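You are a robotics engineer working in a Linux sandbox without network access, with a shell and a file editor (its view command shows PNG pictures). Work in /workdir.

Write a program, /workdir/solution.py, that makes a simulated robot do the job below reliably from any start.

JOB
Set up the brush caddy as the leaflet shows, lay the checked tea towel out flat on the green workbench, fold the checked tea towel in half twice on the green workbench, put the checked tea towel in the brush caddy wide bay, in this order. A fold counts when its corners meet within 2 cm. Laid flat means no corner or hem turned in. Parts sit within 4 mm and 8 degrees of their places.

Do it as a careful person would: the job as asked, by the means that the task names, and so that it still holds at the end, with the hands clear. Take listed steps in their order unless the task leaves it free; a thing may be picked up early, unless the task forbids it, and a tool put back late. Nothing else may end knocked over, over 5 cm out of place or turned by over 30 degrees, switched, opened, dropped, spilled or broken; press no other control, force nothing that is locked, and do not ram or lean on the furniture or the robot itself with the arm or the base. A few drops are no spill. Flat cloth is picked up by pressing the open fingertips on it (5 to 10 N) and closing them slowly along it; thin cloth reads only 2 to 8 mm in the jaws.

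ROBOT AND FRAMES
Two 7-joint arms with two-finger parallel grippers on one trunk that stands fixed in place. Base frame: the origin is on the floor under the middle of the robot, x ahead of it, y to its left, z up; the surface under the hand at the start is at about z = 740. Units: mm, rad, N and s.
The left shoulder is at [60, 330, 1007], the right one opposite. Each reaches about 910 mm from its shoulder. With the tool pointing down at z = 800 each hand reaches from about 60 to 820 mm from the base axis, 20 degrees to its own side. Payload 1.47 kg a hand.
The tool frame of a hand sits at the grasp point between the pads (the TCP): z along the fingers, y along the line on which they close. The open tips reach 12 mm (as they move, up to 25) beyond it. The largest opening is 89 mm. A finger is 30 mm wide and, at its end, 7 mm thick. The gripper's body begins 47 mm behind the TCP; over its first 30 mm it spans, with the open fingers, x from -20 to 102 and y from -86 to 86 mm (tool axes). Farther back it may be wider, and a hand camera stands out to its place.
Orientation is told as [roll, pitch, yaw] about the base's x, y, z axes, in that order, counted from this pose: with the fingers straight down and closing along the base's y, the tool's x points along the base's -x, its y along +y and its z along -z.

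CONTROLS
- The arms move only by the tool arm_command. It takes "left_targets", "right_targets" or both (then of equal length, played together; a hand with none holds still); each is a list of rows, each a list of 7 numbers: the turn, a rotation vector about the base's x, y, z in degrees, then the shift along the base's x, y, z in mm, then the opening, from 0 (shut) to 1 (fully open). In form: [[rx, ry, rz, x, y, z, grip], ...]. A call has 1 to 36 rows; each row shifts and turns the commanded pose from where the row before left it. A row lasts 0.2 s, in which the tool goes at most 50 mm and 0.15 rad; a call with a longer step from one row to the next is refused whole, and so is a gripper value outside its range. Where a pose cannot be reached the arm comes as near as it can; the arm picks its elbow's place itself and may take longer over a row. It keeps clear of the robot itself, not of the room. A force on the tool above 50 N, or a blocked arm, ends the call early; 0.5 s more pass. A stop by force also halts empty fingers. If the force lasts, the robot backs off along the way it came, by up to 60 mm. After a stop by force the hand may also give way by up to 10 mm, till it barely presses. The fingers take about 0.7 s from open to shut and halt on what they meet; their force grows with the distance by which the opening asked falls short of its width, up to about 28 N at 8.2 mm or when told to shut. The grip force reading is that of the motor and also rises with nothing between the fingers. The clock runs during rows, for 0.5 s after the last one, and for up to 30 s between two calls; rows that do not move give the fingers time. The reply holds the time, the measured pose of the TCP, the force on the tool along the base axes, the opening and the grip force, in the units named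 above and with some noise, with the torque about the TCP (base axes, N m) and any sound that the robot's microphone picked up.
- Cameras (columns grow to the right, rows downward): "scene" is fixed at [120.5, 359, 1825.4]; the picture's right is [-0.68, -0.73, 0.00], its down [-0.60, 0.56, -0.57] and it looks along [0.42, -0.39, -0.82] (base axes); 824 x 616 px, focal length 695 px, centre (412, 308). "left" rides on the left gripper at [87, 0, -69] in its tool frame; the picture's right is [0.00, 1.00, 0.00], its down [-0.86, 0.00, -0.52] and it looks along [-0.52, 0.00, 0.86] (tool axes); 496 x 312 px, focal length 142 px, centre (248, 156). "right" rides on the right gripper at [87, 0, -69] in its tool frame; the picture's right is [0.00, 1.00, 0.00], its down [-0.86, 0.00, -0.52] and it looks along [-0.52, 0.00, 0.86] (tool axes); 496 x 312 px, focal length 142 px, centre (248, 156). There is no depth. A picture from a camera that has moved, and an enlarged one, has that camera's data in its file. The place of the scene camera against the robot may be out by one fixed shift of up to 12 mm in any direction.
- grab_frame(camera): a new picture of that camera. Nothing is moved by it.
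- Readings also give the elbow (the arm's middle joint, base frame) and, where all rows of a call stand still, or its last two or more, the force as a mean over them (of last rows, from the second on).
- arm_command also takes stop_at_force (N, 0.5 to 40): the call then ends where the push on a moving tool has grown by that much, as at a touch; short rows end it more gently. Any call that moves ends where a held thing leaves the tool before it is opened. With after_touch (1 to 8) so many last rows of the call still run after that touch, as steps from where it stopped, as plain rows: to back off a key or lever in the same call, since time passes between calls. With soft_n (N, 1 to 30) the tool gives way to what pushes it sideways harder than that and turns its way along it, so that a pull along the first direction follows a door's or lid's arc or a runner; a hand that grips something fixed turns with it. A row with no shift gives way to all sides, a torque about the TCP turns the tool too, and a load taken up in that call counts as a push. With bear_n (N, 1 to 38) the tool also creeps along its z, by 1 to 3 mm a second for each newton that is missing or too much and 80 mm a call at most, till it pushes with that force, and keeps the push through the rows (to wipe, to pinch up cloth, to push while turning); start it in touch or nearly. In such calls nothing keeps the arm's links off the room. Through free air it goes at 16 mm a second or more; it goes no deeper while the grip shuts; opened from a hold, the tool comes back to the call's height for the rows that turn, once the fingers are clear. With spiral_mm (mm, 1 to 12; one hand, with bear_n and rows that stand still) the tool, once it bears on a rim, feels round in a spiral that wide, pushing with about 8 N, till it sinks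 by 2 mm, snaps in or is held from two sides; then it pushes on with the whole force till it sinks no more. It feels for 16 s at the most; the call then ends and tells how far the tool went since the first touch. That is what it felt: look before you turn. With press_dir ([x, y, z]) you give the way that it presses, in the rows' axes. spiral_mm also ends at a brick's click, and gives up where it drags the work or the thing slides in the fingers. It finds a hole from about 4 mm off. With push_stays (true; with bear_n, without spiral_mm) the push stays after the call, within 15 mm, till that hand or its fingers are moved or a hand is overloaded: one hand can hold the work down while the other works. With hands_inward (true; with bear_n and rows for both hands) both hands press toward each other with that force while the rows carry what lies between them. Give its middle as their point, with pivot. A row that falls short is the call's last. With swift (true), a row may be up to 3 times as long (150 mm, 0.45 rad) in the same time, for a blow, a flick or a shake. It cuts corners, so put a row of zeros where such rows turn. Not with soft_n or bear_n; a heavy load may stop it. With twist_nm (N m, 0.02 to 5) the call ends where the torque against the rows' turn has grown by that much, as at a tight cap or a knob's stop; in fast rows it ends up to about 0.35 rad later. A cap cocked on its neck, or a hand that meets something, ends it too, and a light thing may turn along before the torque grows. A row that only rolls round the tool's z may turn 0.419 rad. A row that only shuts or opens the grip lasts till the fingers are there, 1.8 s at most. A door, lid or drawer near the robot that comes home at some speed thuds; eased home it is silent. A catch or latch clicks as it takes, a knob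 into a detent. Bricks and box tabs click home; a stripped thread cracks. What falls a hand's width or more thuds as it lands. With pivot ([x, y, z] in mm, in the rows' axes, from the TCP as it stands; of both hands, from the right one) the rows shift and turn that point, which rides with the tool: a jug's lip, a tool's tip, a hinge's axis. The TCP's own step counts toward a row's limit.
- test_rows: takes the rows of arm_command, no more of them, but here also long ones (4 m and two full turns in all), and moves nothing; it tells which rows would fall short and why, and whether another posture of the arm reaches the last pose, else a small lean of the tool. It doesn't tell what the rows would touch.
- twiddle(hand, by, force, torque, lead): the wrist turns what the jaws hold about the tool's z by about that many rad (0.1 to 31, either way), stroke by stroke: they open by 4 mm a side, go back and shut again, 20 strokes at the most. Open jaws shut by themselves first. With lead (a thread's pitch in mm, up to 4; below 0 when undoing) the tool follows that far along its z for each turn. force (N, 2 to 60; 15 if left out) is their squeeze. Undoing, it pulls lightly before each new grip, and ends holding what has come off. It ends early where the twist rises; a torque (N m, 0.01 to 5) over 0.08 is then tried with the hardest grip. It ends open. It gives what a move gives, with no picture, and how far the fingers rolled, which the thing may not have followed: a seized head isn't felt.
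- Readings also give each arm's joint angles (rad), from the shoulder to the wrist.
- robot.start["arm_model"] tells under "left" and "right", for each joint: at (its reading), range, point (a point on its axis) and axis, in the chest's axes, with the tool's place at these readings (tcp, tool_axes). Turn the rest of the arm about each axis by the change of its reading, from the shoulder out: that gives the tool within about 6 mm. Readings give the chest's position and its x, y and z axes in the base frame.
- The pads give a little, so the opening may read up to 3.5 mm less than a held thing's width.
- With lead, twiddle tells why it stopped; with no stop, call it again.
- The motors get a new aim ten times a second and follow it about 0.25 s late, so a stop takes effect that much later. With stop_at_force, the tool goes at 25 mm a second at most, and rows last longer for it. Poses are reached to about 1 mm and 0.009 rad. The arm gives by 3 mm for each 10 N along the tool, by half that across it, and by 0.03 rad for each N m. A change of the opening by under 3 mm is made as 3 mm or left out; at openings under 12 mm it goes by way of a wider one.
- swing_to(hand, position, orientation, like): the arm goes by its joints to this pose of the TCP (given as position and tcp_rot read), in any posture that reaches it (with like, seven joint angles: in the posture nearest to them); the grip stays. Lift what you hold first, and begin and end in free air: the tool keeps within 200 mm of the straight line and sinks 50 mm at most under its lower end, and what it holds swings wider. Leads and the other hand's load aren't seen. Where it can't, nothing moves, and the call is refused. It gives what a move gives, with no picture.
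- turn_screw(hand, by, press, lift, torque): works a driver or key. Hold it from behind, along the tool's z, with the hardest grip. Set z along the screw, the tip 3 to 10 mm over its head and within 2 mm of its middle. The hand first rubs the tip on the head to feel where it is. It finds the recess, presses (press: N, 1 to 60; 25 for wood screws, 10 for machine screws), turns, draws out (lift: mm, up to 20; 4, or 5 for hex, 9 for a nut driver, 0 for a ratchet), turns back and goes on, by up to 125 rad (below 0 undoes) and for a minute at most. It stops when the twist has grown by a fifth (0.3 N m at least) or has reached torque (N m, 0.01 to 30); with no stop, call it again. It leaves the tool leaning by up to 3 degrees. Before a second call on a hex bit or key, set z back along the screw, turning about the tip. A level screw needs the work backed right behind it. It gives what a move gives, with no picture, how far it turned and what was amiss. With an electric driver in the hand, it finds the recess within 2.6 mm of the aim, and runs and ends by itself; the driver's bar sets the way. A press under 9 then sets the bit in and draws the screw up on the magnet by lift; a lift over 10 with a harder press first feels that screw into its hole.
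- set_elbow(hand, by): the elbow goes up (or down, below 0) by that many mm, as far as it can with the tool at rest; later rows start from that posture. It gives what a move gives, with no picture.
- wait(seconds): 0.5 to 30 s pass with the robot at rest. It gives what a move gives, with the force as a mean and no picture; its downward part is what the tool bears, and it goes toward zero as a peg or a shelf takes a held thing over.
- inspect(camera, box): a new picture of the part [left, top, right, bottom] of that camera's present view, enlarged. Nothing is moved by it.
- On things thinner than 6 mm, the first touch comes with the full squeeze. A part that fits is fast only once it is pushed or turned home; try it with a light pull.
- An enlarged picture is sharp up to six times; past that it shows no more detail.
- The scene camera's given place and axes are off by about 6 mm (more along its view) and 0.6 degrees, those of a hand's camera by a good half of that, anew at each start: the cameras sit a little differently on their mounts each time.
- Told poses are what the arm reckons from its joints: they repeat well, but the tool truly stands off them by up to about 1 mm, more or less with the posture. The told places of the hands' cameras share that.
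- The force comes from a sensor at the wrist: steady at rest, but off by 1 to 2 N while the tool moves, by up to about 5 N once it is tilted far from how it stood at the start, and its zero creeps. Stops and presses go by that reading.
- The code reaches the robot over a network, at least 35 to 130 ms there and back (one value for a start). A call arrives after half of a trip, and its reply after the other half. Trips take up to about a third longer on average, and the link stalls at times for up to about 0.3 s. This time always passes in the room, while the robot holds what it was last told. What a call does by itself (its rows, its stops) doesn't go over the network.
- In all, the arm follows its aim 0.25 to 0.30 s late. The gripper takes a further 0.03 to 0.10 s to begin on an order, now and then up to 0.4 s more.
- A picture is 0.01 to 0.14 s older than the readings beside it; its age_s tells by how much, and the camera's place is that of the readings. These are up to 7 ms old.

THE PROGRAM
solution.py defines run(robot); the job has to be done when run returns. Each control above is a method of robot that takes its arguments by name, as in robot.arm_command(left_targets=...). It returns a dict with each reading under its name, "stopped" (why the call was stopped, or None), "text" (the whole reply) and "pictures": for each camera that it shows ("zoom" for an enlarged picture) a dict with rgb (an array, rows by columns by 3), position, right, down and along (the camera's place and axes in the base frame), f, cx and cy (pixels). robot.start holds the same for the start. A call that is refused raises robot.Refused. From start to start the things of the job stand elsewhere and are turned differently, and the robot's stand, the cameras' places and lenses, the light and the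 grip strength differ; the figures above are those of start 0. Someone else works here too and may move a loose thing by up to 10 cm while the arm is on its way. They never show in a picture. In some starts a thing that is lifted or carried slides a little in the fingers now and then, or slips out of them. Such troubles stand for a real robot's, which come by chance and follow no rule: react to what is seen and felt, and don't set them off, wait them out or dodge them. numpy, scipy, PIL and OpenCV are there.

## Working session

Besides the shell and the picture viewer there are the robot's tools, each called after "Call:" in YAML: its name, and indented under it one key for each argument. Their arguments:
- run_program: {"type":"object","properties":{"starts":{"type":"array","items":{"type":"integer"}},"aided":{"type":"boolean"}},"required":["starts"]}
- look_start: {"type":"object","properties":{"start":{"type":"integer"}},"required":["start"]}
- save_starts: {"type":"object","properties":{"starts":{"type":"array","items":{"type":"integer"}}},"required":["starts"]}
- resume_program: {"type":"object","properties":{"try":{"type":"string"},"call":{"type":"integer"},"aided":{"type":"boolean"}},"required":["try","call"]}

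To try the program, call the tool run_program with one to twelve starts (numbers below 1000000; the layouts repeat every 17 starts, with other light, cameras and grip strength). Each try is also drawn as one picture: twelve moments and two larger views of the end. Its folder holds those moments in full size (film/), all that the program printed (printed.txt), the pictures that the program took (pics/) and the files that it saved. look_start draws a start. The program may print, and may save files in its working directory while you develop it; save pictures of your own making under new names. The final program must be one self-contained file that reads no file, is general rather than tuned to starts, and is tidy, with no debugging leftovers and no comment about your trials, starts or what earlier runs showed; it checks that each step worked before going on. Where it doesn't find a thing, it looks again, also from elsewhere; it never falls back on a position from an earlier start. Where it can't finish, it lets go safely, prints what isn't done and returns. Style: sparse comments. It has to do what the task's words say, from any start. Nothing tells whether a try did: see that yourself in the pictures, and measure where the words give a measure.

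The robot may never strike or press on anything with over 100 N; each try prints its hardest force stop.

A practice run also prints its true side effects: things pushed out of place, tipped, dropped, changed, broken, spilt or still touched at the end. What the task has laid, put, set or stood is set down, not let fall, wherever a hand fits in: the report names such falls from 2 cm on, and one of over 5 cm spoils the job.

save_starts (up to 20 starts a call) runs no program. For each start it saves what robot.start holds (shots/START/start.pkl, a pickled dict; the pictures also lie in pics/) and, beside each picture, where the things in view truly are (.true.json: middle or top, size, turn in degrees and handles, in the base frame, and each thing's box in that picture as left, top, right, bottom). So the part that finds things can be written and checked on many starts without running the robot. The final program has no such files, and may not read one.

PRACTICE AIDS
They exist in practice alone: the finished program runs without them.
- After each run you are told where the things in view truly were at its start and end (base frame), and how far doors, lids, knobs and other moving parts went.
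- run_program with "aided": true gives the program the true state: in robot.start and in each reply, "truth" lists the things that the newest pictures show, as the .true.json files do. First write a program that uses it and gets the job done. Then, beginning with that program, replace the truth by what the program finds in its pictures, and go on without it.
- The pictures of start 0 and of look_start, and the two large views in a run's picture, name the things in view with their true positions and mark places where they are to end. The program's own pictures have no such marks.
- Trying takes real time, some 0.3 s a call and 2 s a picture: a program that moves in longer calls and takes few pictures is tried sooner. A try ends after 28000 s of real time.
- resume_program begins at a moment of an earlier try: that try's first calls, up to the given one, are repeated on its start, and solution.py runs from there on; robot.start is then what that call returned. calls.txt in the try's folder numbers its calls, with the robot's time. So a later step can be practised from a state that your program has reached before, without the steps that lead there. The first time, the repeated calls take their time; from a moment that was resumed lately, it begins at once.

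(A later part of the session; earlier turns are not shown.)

Call:
run_program:
  starts: [34,36,38,39,44,45,46,47]
  aided: true

```text
start 34: the program ran to its end; ended at 61 s after 38 calls; force stops 0; side effects: none; picture: runs/026_start34/film.png
truly, at the start (base frame, mm): brush caddy middle [373.0, -60.0, 760.0], turned -93.0 degrees; caddy handle middle [628.0, -101.0, 791.0], turned -89.0 degrees; red tube middle [538.0, 24.0, 783.0], turned -89.0 degrees; red stencil brush middle [593.0, -25.0, 811.0], turned -89.0 degrees; paste stick middle [549.0, -78.0, 787.0], turned -89.0 degrees; yellow tube middle [539.0, -26.0, 783.0], turned -89.0 degrees; yellow stencil brush middle [591.0, 75.0, 811.0], turned -89.0 degrees; paste stick middle [573.0, -131.0, 787.0], turned -131.0 degrees; blue tube middle [695.0, 72.0, 754.0], turned -91.0 degrees; blue stencil brush middle [592.0, 25.0, 811.0], turned -89.0 degrees; paste stick middle [555.0, -242.0, 752.0], turned -175.0 degrees; checked tea towel middle [547.0, -355.0, 762.0], its own corners [[506.0, -242.0, 741.0], [490.0, -346.0, 741.0], [536.0, -460.0, 741.0], [560.0, -295.0, 748.0]], 20% lying open; green workbench top [648.0, -298.0, 740.0], turned -90.0 degrees; brush caddy wide bay top [376.0, -5.0, 748.0], turned -93.0 degrees; small yellow t-shirt middle [519.0, 437.0, 772.0], its own corners (two of the hem, then the upper outer ends) [[428.0, 407.0, 746.0], [515.0, 399.0, 742.0], [593.0, 366.0, 743.0], [487.0, 532.0, 741.0]], the middle of its top edge [608.0, 483.0, 747.0], 23% lying open; brush board middle [579.0, -50.0, 758.0], turned -89.0 degrees
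truly, at the end (base frame, mm): brush caddy middle [373.0, -60.0, 760.0], turned -93.0 degrees; caddy handle middle [628.0, -101.0, 791.0], turned -89.0 degrees; red tube middle [538.0, 24.0, 783.0], turned -89.0 degrees; red stencil brush middle [593.0, -25.0, 811.0], turned -89.0 degrees; paste stick middle [549.0, -78.0, 787.0], turned -89.0 degrees; yellow tube middle [539.0, -26.0, 783.0], turned -89.0 degrees; yellow stencil brush middle [591.0, 75.0, 811.0], turned -89.0 degrees; paste stick middle [573.0, -131.0, 787.0], turned -131.0 degrees; blue tube middle [695.0, 72.0, 754.0], turned -91.0 degrees; blue stencil brush middle [592.0, 25.0, 811.0], turned -89.0 degrees; paste stick middle [555.0, -242.0, 752.0], turned -175.0 degrees; checked tea towel middle [547.0, -355.0, 762.0], its own corners [[506.0, -242.0, 741.0], [490.0, -346.0, 741.0], [536.0, -460.0, 741.0], [560.0, -295.0, 748.0]], 20% lying open; green workbench top [648.0, -298.0, 740.0], turned -90.0 degrees; brush caddy wide bay top [376.0, -5.0, 748.0], turned -93.0 degrees; brush board middle [579.0, -50.0, 758.0], turned -89.0 degrees

start 36: the program ran to its end; ended at 57 s after 38 calls; force stops 0; side effects: none; picture: runs/026_start36/film.png
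truly, at the start (base frame, mm): brush caddy middle [332.0, -84.0, 760.0], turned -94.0 degrees; caddy handle middle [583.0, -126.0, 791.0], turned -88.0 degrees; red tube middle [491.0, -3.0, 783.0], turned -88.0 degrees; red stencil brush middle [546.0, -51.0, 811.0], turned -88.0 degrees; paste stick middle [515.0, -102.0, 787.0], turned -134.0 degrees; yellow tube middle [492.0, -53.0, 783.0], turned -88.0 degrees; yellow stencil brush middle [543.0, 49.0, 811.0], turned -88.0 degrees; paste stick middle [506.0, -157.0, 787.0], turned -88.0 degrees; blue tube middle [647.0, 35.0, 754.0], turned -89.0 degrees; blue stencil brush middle [545.0, -1.0, 811.0], turned -88.0 degrees; paste stick middle [473.0, -315.0, 781.0], turned -117.0 degrees; checked tea towel middle [397.0, -476.0, 761.0], its own corners [[375.0, -360.0, 741.0], [356.0, -478.0, 741.0], [386.0, -593.0, 741.0], [409.0, -405.0, 761.0]], 20% lying open; green workbench top [598.0, -348.0, 740.0], turned -90.0 degrees; brush caddy wide bay top [336.0, -29.0, 748.0], turned -94.0 degrees; brush board middle [533.0, -76.0, 758.0], turned -88.0 degrees; small yellow t-shirt middle [469.0, 387.0, 772.0], its own corners (two of the hem, then the upper outer ends) [[378.0, 357.0, 746.0], [465.0, 349.0, 742.0], [543.0, 316.0, 743.0], [437.0, 482.0, 741.0]], the middle of its top edge [558.0, 433.0, 747.0], 23% lying open
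truly, at the end (base frame, mm): brush caddy middle [332.0, -84.0, 760.0], turned -94.0 degrees; caddy handle middle [583.0, -126.0, 791.0], turned -88.0 degrees; red tube middle [491.0, -3.0, 783.0], turned -88.0 degrees; red stencil brush middle [546.0, -51.0, 811.0], turned -88.0 degrees; paste stick middle [515.0, -102.0, 787.0], turned -134.0 degrees; yellow tube middle [492.0, -53.0, 783.0], turned -88.0 degrees; yellow stencil brush middle [543.0, 49.0, 811.0], turned -88.0 degrees; paste stick middle [506.0, -157.0, 787.0], turned -88.0 degrees; blue tube middle [647.0, 35.0, 754.0], turned -89.0 degrees; blue stencil brush middle [545.0, -1.0, 811.0], turned -88.0 degrees; paste stick middle [473.0, -315.0, 781.0], turned -117.0 degrees; checked tea towel middle [397.0, -476.0, 761.0], its own corners [[375.0, -360.0, 741.0], [356.0, -478.0, 741.0], [386.0, -593.0, 741.0], [409.0, -405.0, 761.0]], 20% lying open; green workbench top [598.0, -348.0, 740.0], turned -90.0 degrees; brush caddy wide bay top [336.0, -29.0, 748.0], turned -94.0 degrees; brush board middle [533.0, -76.0, 758.0], turned -88.0 degrees

start 38: the program ran to its end; ended at 61 s after 39 calls; force stops 0; side effects: none; picture: runs/026_start38/film.png
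truly, at the start (base frame, mm): brush caddy middle [385.0, -44.0, 760.0], turned -87.0 degrees; caddy handle middle [638.0, -50.0, 791.0], turned -91.0 degrees; red tube middle [553.0, 78.0, 783.0], turned -91.0 degrees; red stencil brush middle [606.0, 27.0, 811.0], turned -91.0 degrees; paste stick middle [567.0, -82.0, 787.0], turned 87.0 degrees; yellow tube middle [552.0, 28.0, 783.0], turned -91.0 degrees; yellow stencil brush middle [608.0, 127.0, 811.0], turned -91.0 degrees; paste stick middle [598.0, -132.0, 787.0], turned -86.0 degrees; blue tube middle [652.0, 114.0, 783.0], turned -35.0 degrees; blue stencil brush middle [607.0, 77.0, 811.0], turned -91.0 degrees; paste stick middle [546.0, -270.0, 781.0], turned -51.0 degrees; checked tea towel middle [530.0, -431.0, 764.0], its own corners [[520.0, -322.0, 741.0], [489.0, -436.0, 741.0], [532.0, -534.0, 741.0], [507.0, -369.0, 771.0]], 16% lying open; green workbench top [648.0, -248.0, 740.0], turned -90.0 degrees; brush caddy wide bay top [383.0, 11.0, 748.0], turned -87.0 degrees; brush board middle [592.0, 3.0, 758.0], turned -91.0 degrees; small yellow t-shirt middle [519.0, 487.0, 772.0], its own corners (two of the hem, then the upper outer ends) [[428.0, 457.0, 746.0], [515.0, 449.0, 742.0], [593.0, 416.0, 743.0], [487.0, 582.0, 741.0]], the middle of its top edge [608.0, 533.0, 747.0], 23% lying open
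truly, at the end (base frame, mm): brush caddy middle [385.0, -44.0, 760.0], turned -87.0 degrees; caddy handle middle [638.0, -50.0, 791.0], turned -91.0 degrees; red tube middle [553.0, 78.0, 783.0], turned -91.0 degrees; red stencil brush middle [606.0, 27.0, 811.0], turned -91.0 degrees; paste stick middle [567.0, -82.0, 787.0], turned 87.0 degrees; yellow tube middle [552.0, 28.0, 783.0], turned -91.0 degrees; paste stick middle [598.0, -132.0, 787.0], turned -86.0 degrees; blue stencil brush middle [607.0, 77.0, 811.0], turned -91.0 degrees; paste stick middle [546.0, -270.0, 781.0], turned -51.0 degrees; checked tea towel middle [530.0, -431.0, 764.0], its own corners [[520.0, -322.0, 741.0], [489.0, -436.0, 741.0], [532.0, -534.0, 741.0], [507.0, -369.0, 771.0]], 16% lying open; green workbench top [648.0, -248.0, 740.0], turned -90.0 degrees; brush caddy wide bay top [383.0, 11.0, 748.0], turned -87.0 degrees; brush board middle [592.0, 3.0, 758.0], turned -91.0 degrees

start 39: the program ran to its end; ended at 60 s after 38 calls; force stops 0; side effects: none; picture: runs/026_start39/film.png
truly, at the start (base frame, mm): brush caddy middle [375.0, -221.0, 760.0], turned -86.0 degrees; caddy handle middle [631.0, -273.0, 791.0], turned -89.0 degrees; red tube middle [646.0, -4.0, 754.0], turned 152.0 degrees; red stencil brush middle [596.0, -197.0, 811.0], turned -89.0 degrees; paste stick middle [553.0, -250.0, 787.0], turned -89.0 degrees; yellow tube middle [542.0, -197.0, 783.0], turned -89.0 degrees; yellow stencil brush middle [595.0, -97.0, 811.0], turned -89.0 degrees; paste stick middle [598.0, -298.0, 787.0], turned 150.0 degrees; blue tube middle [541.0, -97.0, 783.0], turned -89.0 degrees; blue stencil brush middle [596.0, -147.0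, 811.0], turned -89.0 degrees; paste stick middle [576.0, -416.0, 781.0], turned 14.0 degrees; checked tea towel middle [465.0, -587.0, 763.0], its own corners [[423.0, -467.0, 741.0], [415.0, -575.0, 741.0], [473.0, -690.0, 741.0], [453.0, -535.0, 774.0]], 19% lying open; green workbench top [648.0, -448.0, 740.0], turned -90.0 degrees; brush caddy wide bay top [371.0, -166.0, 748.0], turned -86.0 degrees; brush board middle [582.0, -222.0, 758.0], turned -89.0 degrees; small yellow t-shirt middle [519.0, 287.0, 772.0], its own corners (two of the hem, then the upper outer ends) [[428.0, 257.0, 746.0], [515.0, 249.0, 742.0], [593.0, 216.0, 743.0], [487.0, 382.0, 741.0]], the middle of its top edge [608.0, 333.0, 747.0], 23% lying open
truly, at the end (base frame, mm): brush caddy middle [375.0, -221.0, 760.0], turned -86.0 degrees; caddy handle middle [631.0, -273.0, 791.0], turned -89.0 degrees; red tube middle [646.0, -4.0, 754.0], turned 152.0 degrees; red stencil brush middle [596.0, -197.0, 811.0], turned -89.0 degrees; paste stick middle [553.0, -250.0, 787.0], turned -89.0 degrees; yellow tube middle [542.0, -197.0, 783.0], turned -89.0 degrees; yellow stencil brush middle [595.0, -97.0, 811.0], turned -89.0 degrees; paste stick middle [598.0, -298.0, 787.0], turned 150.0 degrees; blue tube middle [541.0, -97.0, 783.0], turned -89.0 degrees; blue stencil brush middle [596.0, -147.0, 811.0], turned -89.0 degrees; paste stick middle [576.0, -416.0, 781.0], turned 14.0 degrees; checked tea towel middle [465.0, -587.0, 763.0], its own corners [[423.0, -467.0, 741.0], [415.0, -575.0, 741.0], [473.0, -690.0, 741.0], [453.0, -535.0, 774.0]], 19% lying open; brush caddy wide bay top [371.0, -166.0, 748.0], turned -86.0 degrees; brush board middle [582.0, -222.0, 758.0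], turned -89.0 degrees

start 44: the program ran to its end; ended at 59 s after 38 calls; force stops 0; side effects: none; picture: runs/026_start44/film.png
truly, at the start (base frame, mm): brush caddy middle [330.0, -152.0, 760.0], turned -88.0 degrees; caddy handle middle [581.0, -210.0, 791.0], turned -90.0 degrees; red tube middle [540.0, -183.0, 783.0], turned -33.0 degrees; red stencil brush middle [547.0, -133.0, 811.0], turned -90.0 degrees; paste stick middle [586.0, -17.0, 787.0], turned 156.0 degrees; yellow tube middle [652.0, -35.0, 754.0], turned 95.0 degrees; yellow stencil brush middle [547.0, -33.0, 811.0], turned -90.0 degrees; paste stick middle [503.0, -238.0, 787.0], turned -90.0 degrees; blue tube middle [493.0, -33.0, 783.0], turned -90.0 degrees; blue stencil brush middle [547.0, -83.0, 811.0], turned -90.0 degrees; paste stick middle [517.0, -416.0, 781.0], turned 28.0 degrees; checked tea towel middle [475.0, -541.0, 763.0], its own corners [[434.0, -424.0, 741.0], [423.0, -546.0, 741.0], [454.0, -649.0, 743.0], [475.0, -495.0, 777.0]], 21% lying open; green workbench top [598.0, -398.0, 740.0], turned -90.0 degrees; brush caddy wide bay top [327.0, -97.0, 748.0], turned -88.0 degrees; brush board middle [533.0, -158.0, 758.0], turned -90.0 degrees; small yellow t-shirt middle [469.0, 337.0, 772.0], its own corners (two of the hem, then the upper outer ends) [[378.0, 307.0, 746.0], [465.0, 299.0, 742.0], [543.0, 266.0, 743.0], [437.0, 432.0, 741.0]], the middle of its top edge [558.0, 383.0, 747.0], 23% lying open
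truly, at the end (base frame, mm): brush caddy middle [330.0, -152.0, 760.0], turned -88.0 degrees; caddy handle middle [581.0, -210.0, 791.0], turned -90.0 degrees; red tube middle [540.0, -183.0, 783.0], turned -33.0 degrees; red stencil brush middle [547.0, -133.0, 811.0], turned -90.0 degrees; paste stick middle [586.0, -17.0, 787.0], turned 156.0 degrees; yellow tube middle [652.0, -35.0, 754.0], turned 95.0 degrees; yellow stencil brush middle [547.0, -33.0, 811.0], turned -90.0 degrees; paste stick middle [503.0, -238.0, 787.0], turned -90.0 degrees; blue tube middle [493.0, -33.0, 783.0], turned -90.0 degrees; blue stencil brush middle [547.0, -83.0, 811.0], turned -90.0 degrees; paste stick middle [517.0, -416.0, 781.0], turned 28.0 degrees; checked tea towel middle [475.0, -541.0, 763.0], its own corners [[434.0, -424.0, 741.0], [423.0, -546.0, 741.0], [454.0, -649.0, 743.0], [475.0, -495.0, 777.0]], 21% lying open; green workbench top [598.0, -398.0, 740.0], turned -90.0 degrees; brush caddy wide bay top [327.0, -97.0, 748.0], turned -88.0 degrees; brush board middle [533.0, -158.0, 758.0], turned -90.0 degrees

start 45: the program ran to its end; ended at 59 s after 39 calls; force stops 0; side effects: none; picture: runs/026_start45/film.png
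truly, at the start (base frame, mm): brush caddy middle [396.0, -109.0, 760.0], turned -88.0 degrees; caddy handle middle [634.0, -102.0, 791.0], turned -89.0 degrees; red tube middle [544.0, 23.0, 783.0], turned -89.0 degrees; red stencil brush middle [599.0, -26.0, 811.0], turned -89.0 degrees; paste stick middle [687.0, 77.0, 752.0], turned -89.0 degrees; yellow tube middle [598.0, -85.0, 783.0], turned -102.0 degrees; yellow stencil brush middle [598.0, 74.0, 811.0], turned -89.0 degrees; paste stick middle [565.0, -179.0, 787.0], turned 67.0 degrees; blue tube middle [638.0, 23.0, 783.0], turned 175.0 degrees; blue stencil brush middle [598.0, 24.0, 811.0], turned -89.0 degrees; paste stick middle [574.0, -300.0, 781.0], turned 4.0 degrees; checked tea towel middle [485.0, -482.0, 761.0], its own corners [[488.0, -373.0, 741.0], [442.0, -456.0, 741.0], [450.0, -579.0, 742.0], [487.0, -431.0, 774.0]], 20% lying open; green workbench top [648.0, -298.0, 740.0], turned -90.0 degrees; brush caddy wide bay top [393.0, -54.0, 748.0], turned -88.0 degrees; small yellow t-shirt middle [519.0, 437.0, 772.0], its own corners (two of the hem, then the upper outer ends) [[428.0, 407.0, 746.0], [515.0, 399.0, 742.0], [593.0, 366.0, 743.0], [487.0, 532.0, 741.0]], the middle of its top edge [608.0, 483.0, 747.0], 23% lying open; brush board middle [586.0, -51.0, 758.0], turned -89.0 degrees
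truly, at the end (base frame, mm): brush caddy middle [396.0, -109.0, 760.0], turned -88.0 degrees; caddy handle middle [634.0, -102.0, 791.0], turned -89.0 degrees; red tube middle [544.0, 23.0, 783.0], turned -89.0 degrees; red stencil brush middle [599.0, -26.0, 811.0], turned -89.0 degrees; paste stick middle [687.0, 77.0, 752.0], turned -89.0 degrees; yellow tube middle [598.0, -85.0, 783.0], turned -102.0 degrees; yellow stencil brush middle [598.0, 74.0, 811.0], turned -89.0 degrees; paste stick middle [565.0, -179.0, 787.0], turned 67.0 degrees; blue tube middle [638.0, 23.0, 783.0], turned 175.0 degrees; blue stencil brush middle [598.0, 24.0, 811.0], turned -89.0 degrees; paste stick middle [574.0, -300.0, 781.0], turned 4.0 degrees; checked tea towel middle [485.0, -482.0, 761.0], its own corners [[488.0, -373.0, 741.0], [442.0, -456.0, 741.0], [450.0, -579.0, 742.0], [487.0, -431.0, 774.0]], 20% lying open; green workbench top [648.0, -298.0, 740.0], turned -90.0 degrees; brush caddy wide bay top [393.0, -54.0, 748.0], turned -88.0 degrees; brush board middle [586.0, -51.0, 758.0], turned -89.0 degrees

start 46: the program ran to its end; ended at 68 s after 41 calls; force stops 0; side effects: none; picture: runs/026_start46/film.png
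truly, at the start (base frame, mm): brush caddy middle [326.0, 20.0, 760.0], turned -90.0 degrees; caddy handle middle [574.0, -73.0, 791.0], turned -89.0 degrees; red tube middle [522.0, -38.0, 783.0], turned 165.0 degrees; red stencil brush middle [539.0, 3.0, 811.0], turned -89.0 degrees; paste stick middle [516.0, -97.0, 787.0], turned 75.0 degrees; yellow tube middle [577.0, 118.0, 783.0], turned 94.0 degrees; yellow stencil brush middle [538.0, 103.0, 811.0], turned -89.0 degrees; paste stick middle [539.0, -162.0, 787.0], turned 27.0 degrees; blue tube middle [514.0, 183.0, 754.0], turned 177.0 degrees; blue stencil brush middle [538.0, 53.0, 811.0], turned -89.0 degrees; paste stick middle [450.0, -208.0, 781.0], turned -74.0 degrees; checked tea towel middle [430.0, -387.0, 764.0], its own corners [[405.0, -275.0, 741.0], [386.0, -383.0, 741.0], [425.0, -487.0, 741.0], [416.0, -331.0, 779.0]], 18% lying open; green workbench top [598.0, -248.0, 740.0], turned -90.0 degrees; brush caddy wide bay top [326.0, 75.0, 748.0], turned -90.0 degrees; brush board middle [525.0, -22.0, 758.0], turned -89.0 degrees; small yellow t-shirt middle [469.0, 487.0, 772.0], its own corners (two of the hem, then the upper outer ends) [[378.0, 457.0, 746.0], [465.0, 448.0, 742.0], [544.0, 416.0, 743.0], [437.0, 582.0, 741.0]], the middle of its top edge [558.0, 533.0, 747.0], 23% lying open
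truly, at the end (base frame, mm): brush caddy middle [326.0, 20.0, 760.0], turned -90.0 degrees; caddy handle middle [574.0, -73.0, 791.0], turned -89.0 degrees; red tube middle [522.0, -38.0, 783.0], turned 165.0 degrees; red stencil brush middle [539.0, 3.0, 811.0], turned -89.0 degrees; paste stick middle [516.0, -97.0, 787.0], turned 75.0 degrees; yellow tube middle [577.0, 118.0, 783.0], turned 94.0 degrees; yellow stencil brush middle [538.0, 103.0, 811.0], turned -89.0 degrees; paste stick middle [539.0, -162.0, 787.0], turned 27.0 degrees; blue tube middle [514.0, 183.0, 754.0], turned 177.0 degrees; blue stencil brush middle [538.0, 53.0, 811.0], turned -89.0 degrees; paste stick middle [450.0, -208.0, 781.0], turned -74.0 degrees; checked tea towel middle [430.0, -387.0, 764.0], its own corners [[405.0, -275.0, 741.0], [386.0, -383.0, 741.0], [425.0, -487.0, 741.0], [416.0, -331.0, 779.0]], 18% lying open; green workbench top [598.0, -248.0, 740.0], turned -90.0 degrees; brush caddy wide bay top [326.0, 75.0, 748.0], turned -90.0 degrees; brush board middle [525.0, -22.0, 758.0], turned -89.0 degrees

start 47: the program ran to its end; ended at 55 s after 37 calls; force stops 0; side effects: none; picture: runs/026_start47/film.png
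truly, at the start (base frame, mm): brush caddy middle [430.0, -126.0, 760.0], turned 87.0 degrees; caddy handle middle [681.0, -160.0, 791.0], turned -90.0 degrees; red tube middle [593.0, -33.0, 783.0], turned -90.0 degrees; red stencil brush middle [647.0, -83.0, 811.0], turned -90.0 degrees; paste stick middle [576.0, -111.0, 787.0], turned -172.0 degrees; yellow tube middle [647.0, -231.0, 783.0], turned -91.0 degrees; yellow stencil brush middle [647.0, 17.0, 811.0], turned -90.0 degrees; paste stick middle [581.0, -224.0, 787.0], turned 119.0 degrees; blue tube middle [593.0, 17.0, 783.0], turned -90.0 degrees; blue stencil brush middle [647.0, -33.0, 811.0], turned -90.0 degrees; paste stick middle [603.0, -383.0, 781.0], turned 27.0 degrees; checked tea towel middle [566.0, -444.0, 762.0], its own corners [[559.0, -327.0, 741.0], [524.0, -436.0, 741.0], [550.0, -545.0, 741.0], [552.0, -392.0, 774.0]], 18% lying open; green workbench top [698.0, -348.0, 740.0], turned -90.0 degrees; brush caddy wide bay top [427.0, -181.0, 748.0], turned 87.0 degrees; small yellow t-shirt middle [569.0, 387.0, 772.0], its own corners (two of the hem, then the upper outer ends) [[478.0, 357.0, 746.0], [565.0, 349.0, 742.0], [643.0, 316.0, 743.0], [537.0, 482.0, 741.0]], the middle of its top edge [658.0, 433.0, 747.0], 23% lying open
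truly, at the end (base frame, mm): brush caddy middle [430.0, -126.0, 760.0], turned 87.0 degrees; caddy handle middle [681.0, -160.0, 791.0], turned -90.0 degrees; red tube middle [593.0, -33.0, 783.0], turned -90.0 degrees; red stencil brush middle [647.0, -83.0, 811.0], turned -90.0 degrees; paste stick middle [576.0, -111.0, 787.0], turned -172.0 degrees; yellow tube middle [647.0, -231.0, 783.0], turned -91.0 degrees; yellow stencil brush middle [647.0, 17.0, 811.0], turned -90.0 degrees; paste stick middle [581.0, -224.0, 787.0], turned 119.0 degrees; blue tube middle [593.0, 17.0, 783.0], turned -90.0 degrees; blue stencil brush middle [647.0, -33.0, 811.0], turned -90.0 degrees; paste stick middle [603.0, -383.0, 781.0], turned 27.0 degrees; checked tea towel middle [566.0, -444.0, 762.0], its own corners [[559.0, -327.0, 741.0], [524.0, -436.0, 741.0], [550.0, -545.0, 741.0], [552.0, -392.0, 774.0]], 18% lying open; green workbench top [698.0, -348.0, 740.0], turned -90.0 degrees; brush caddy wide bay top [427.0, -181.0, 748.0], turned 87.0 degrees; brush board middle [633.0, -108.0, 758.0], turned -90.0 degrees
```

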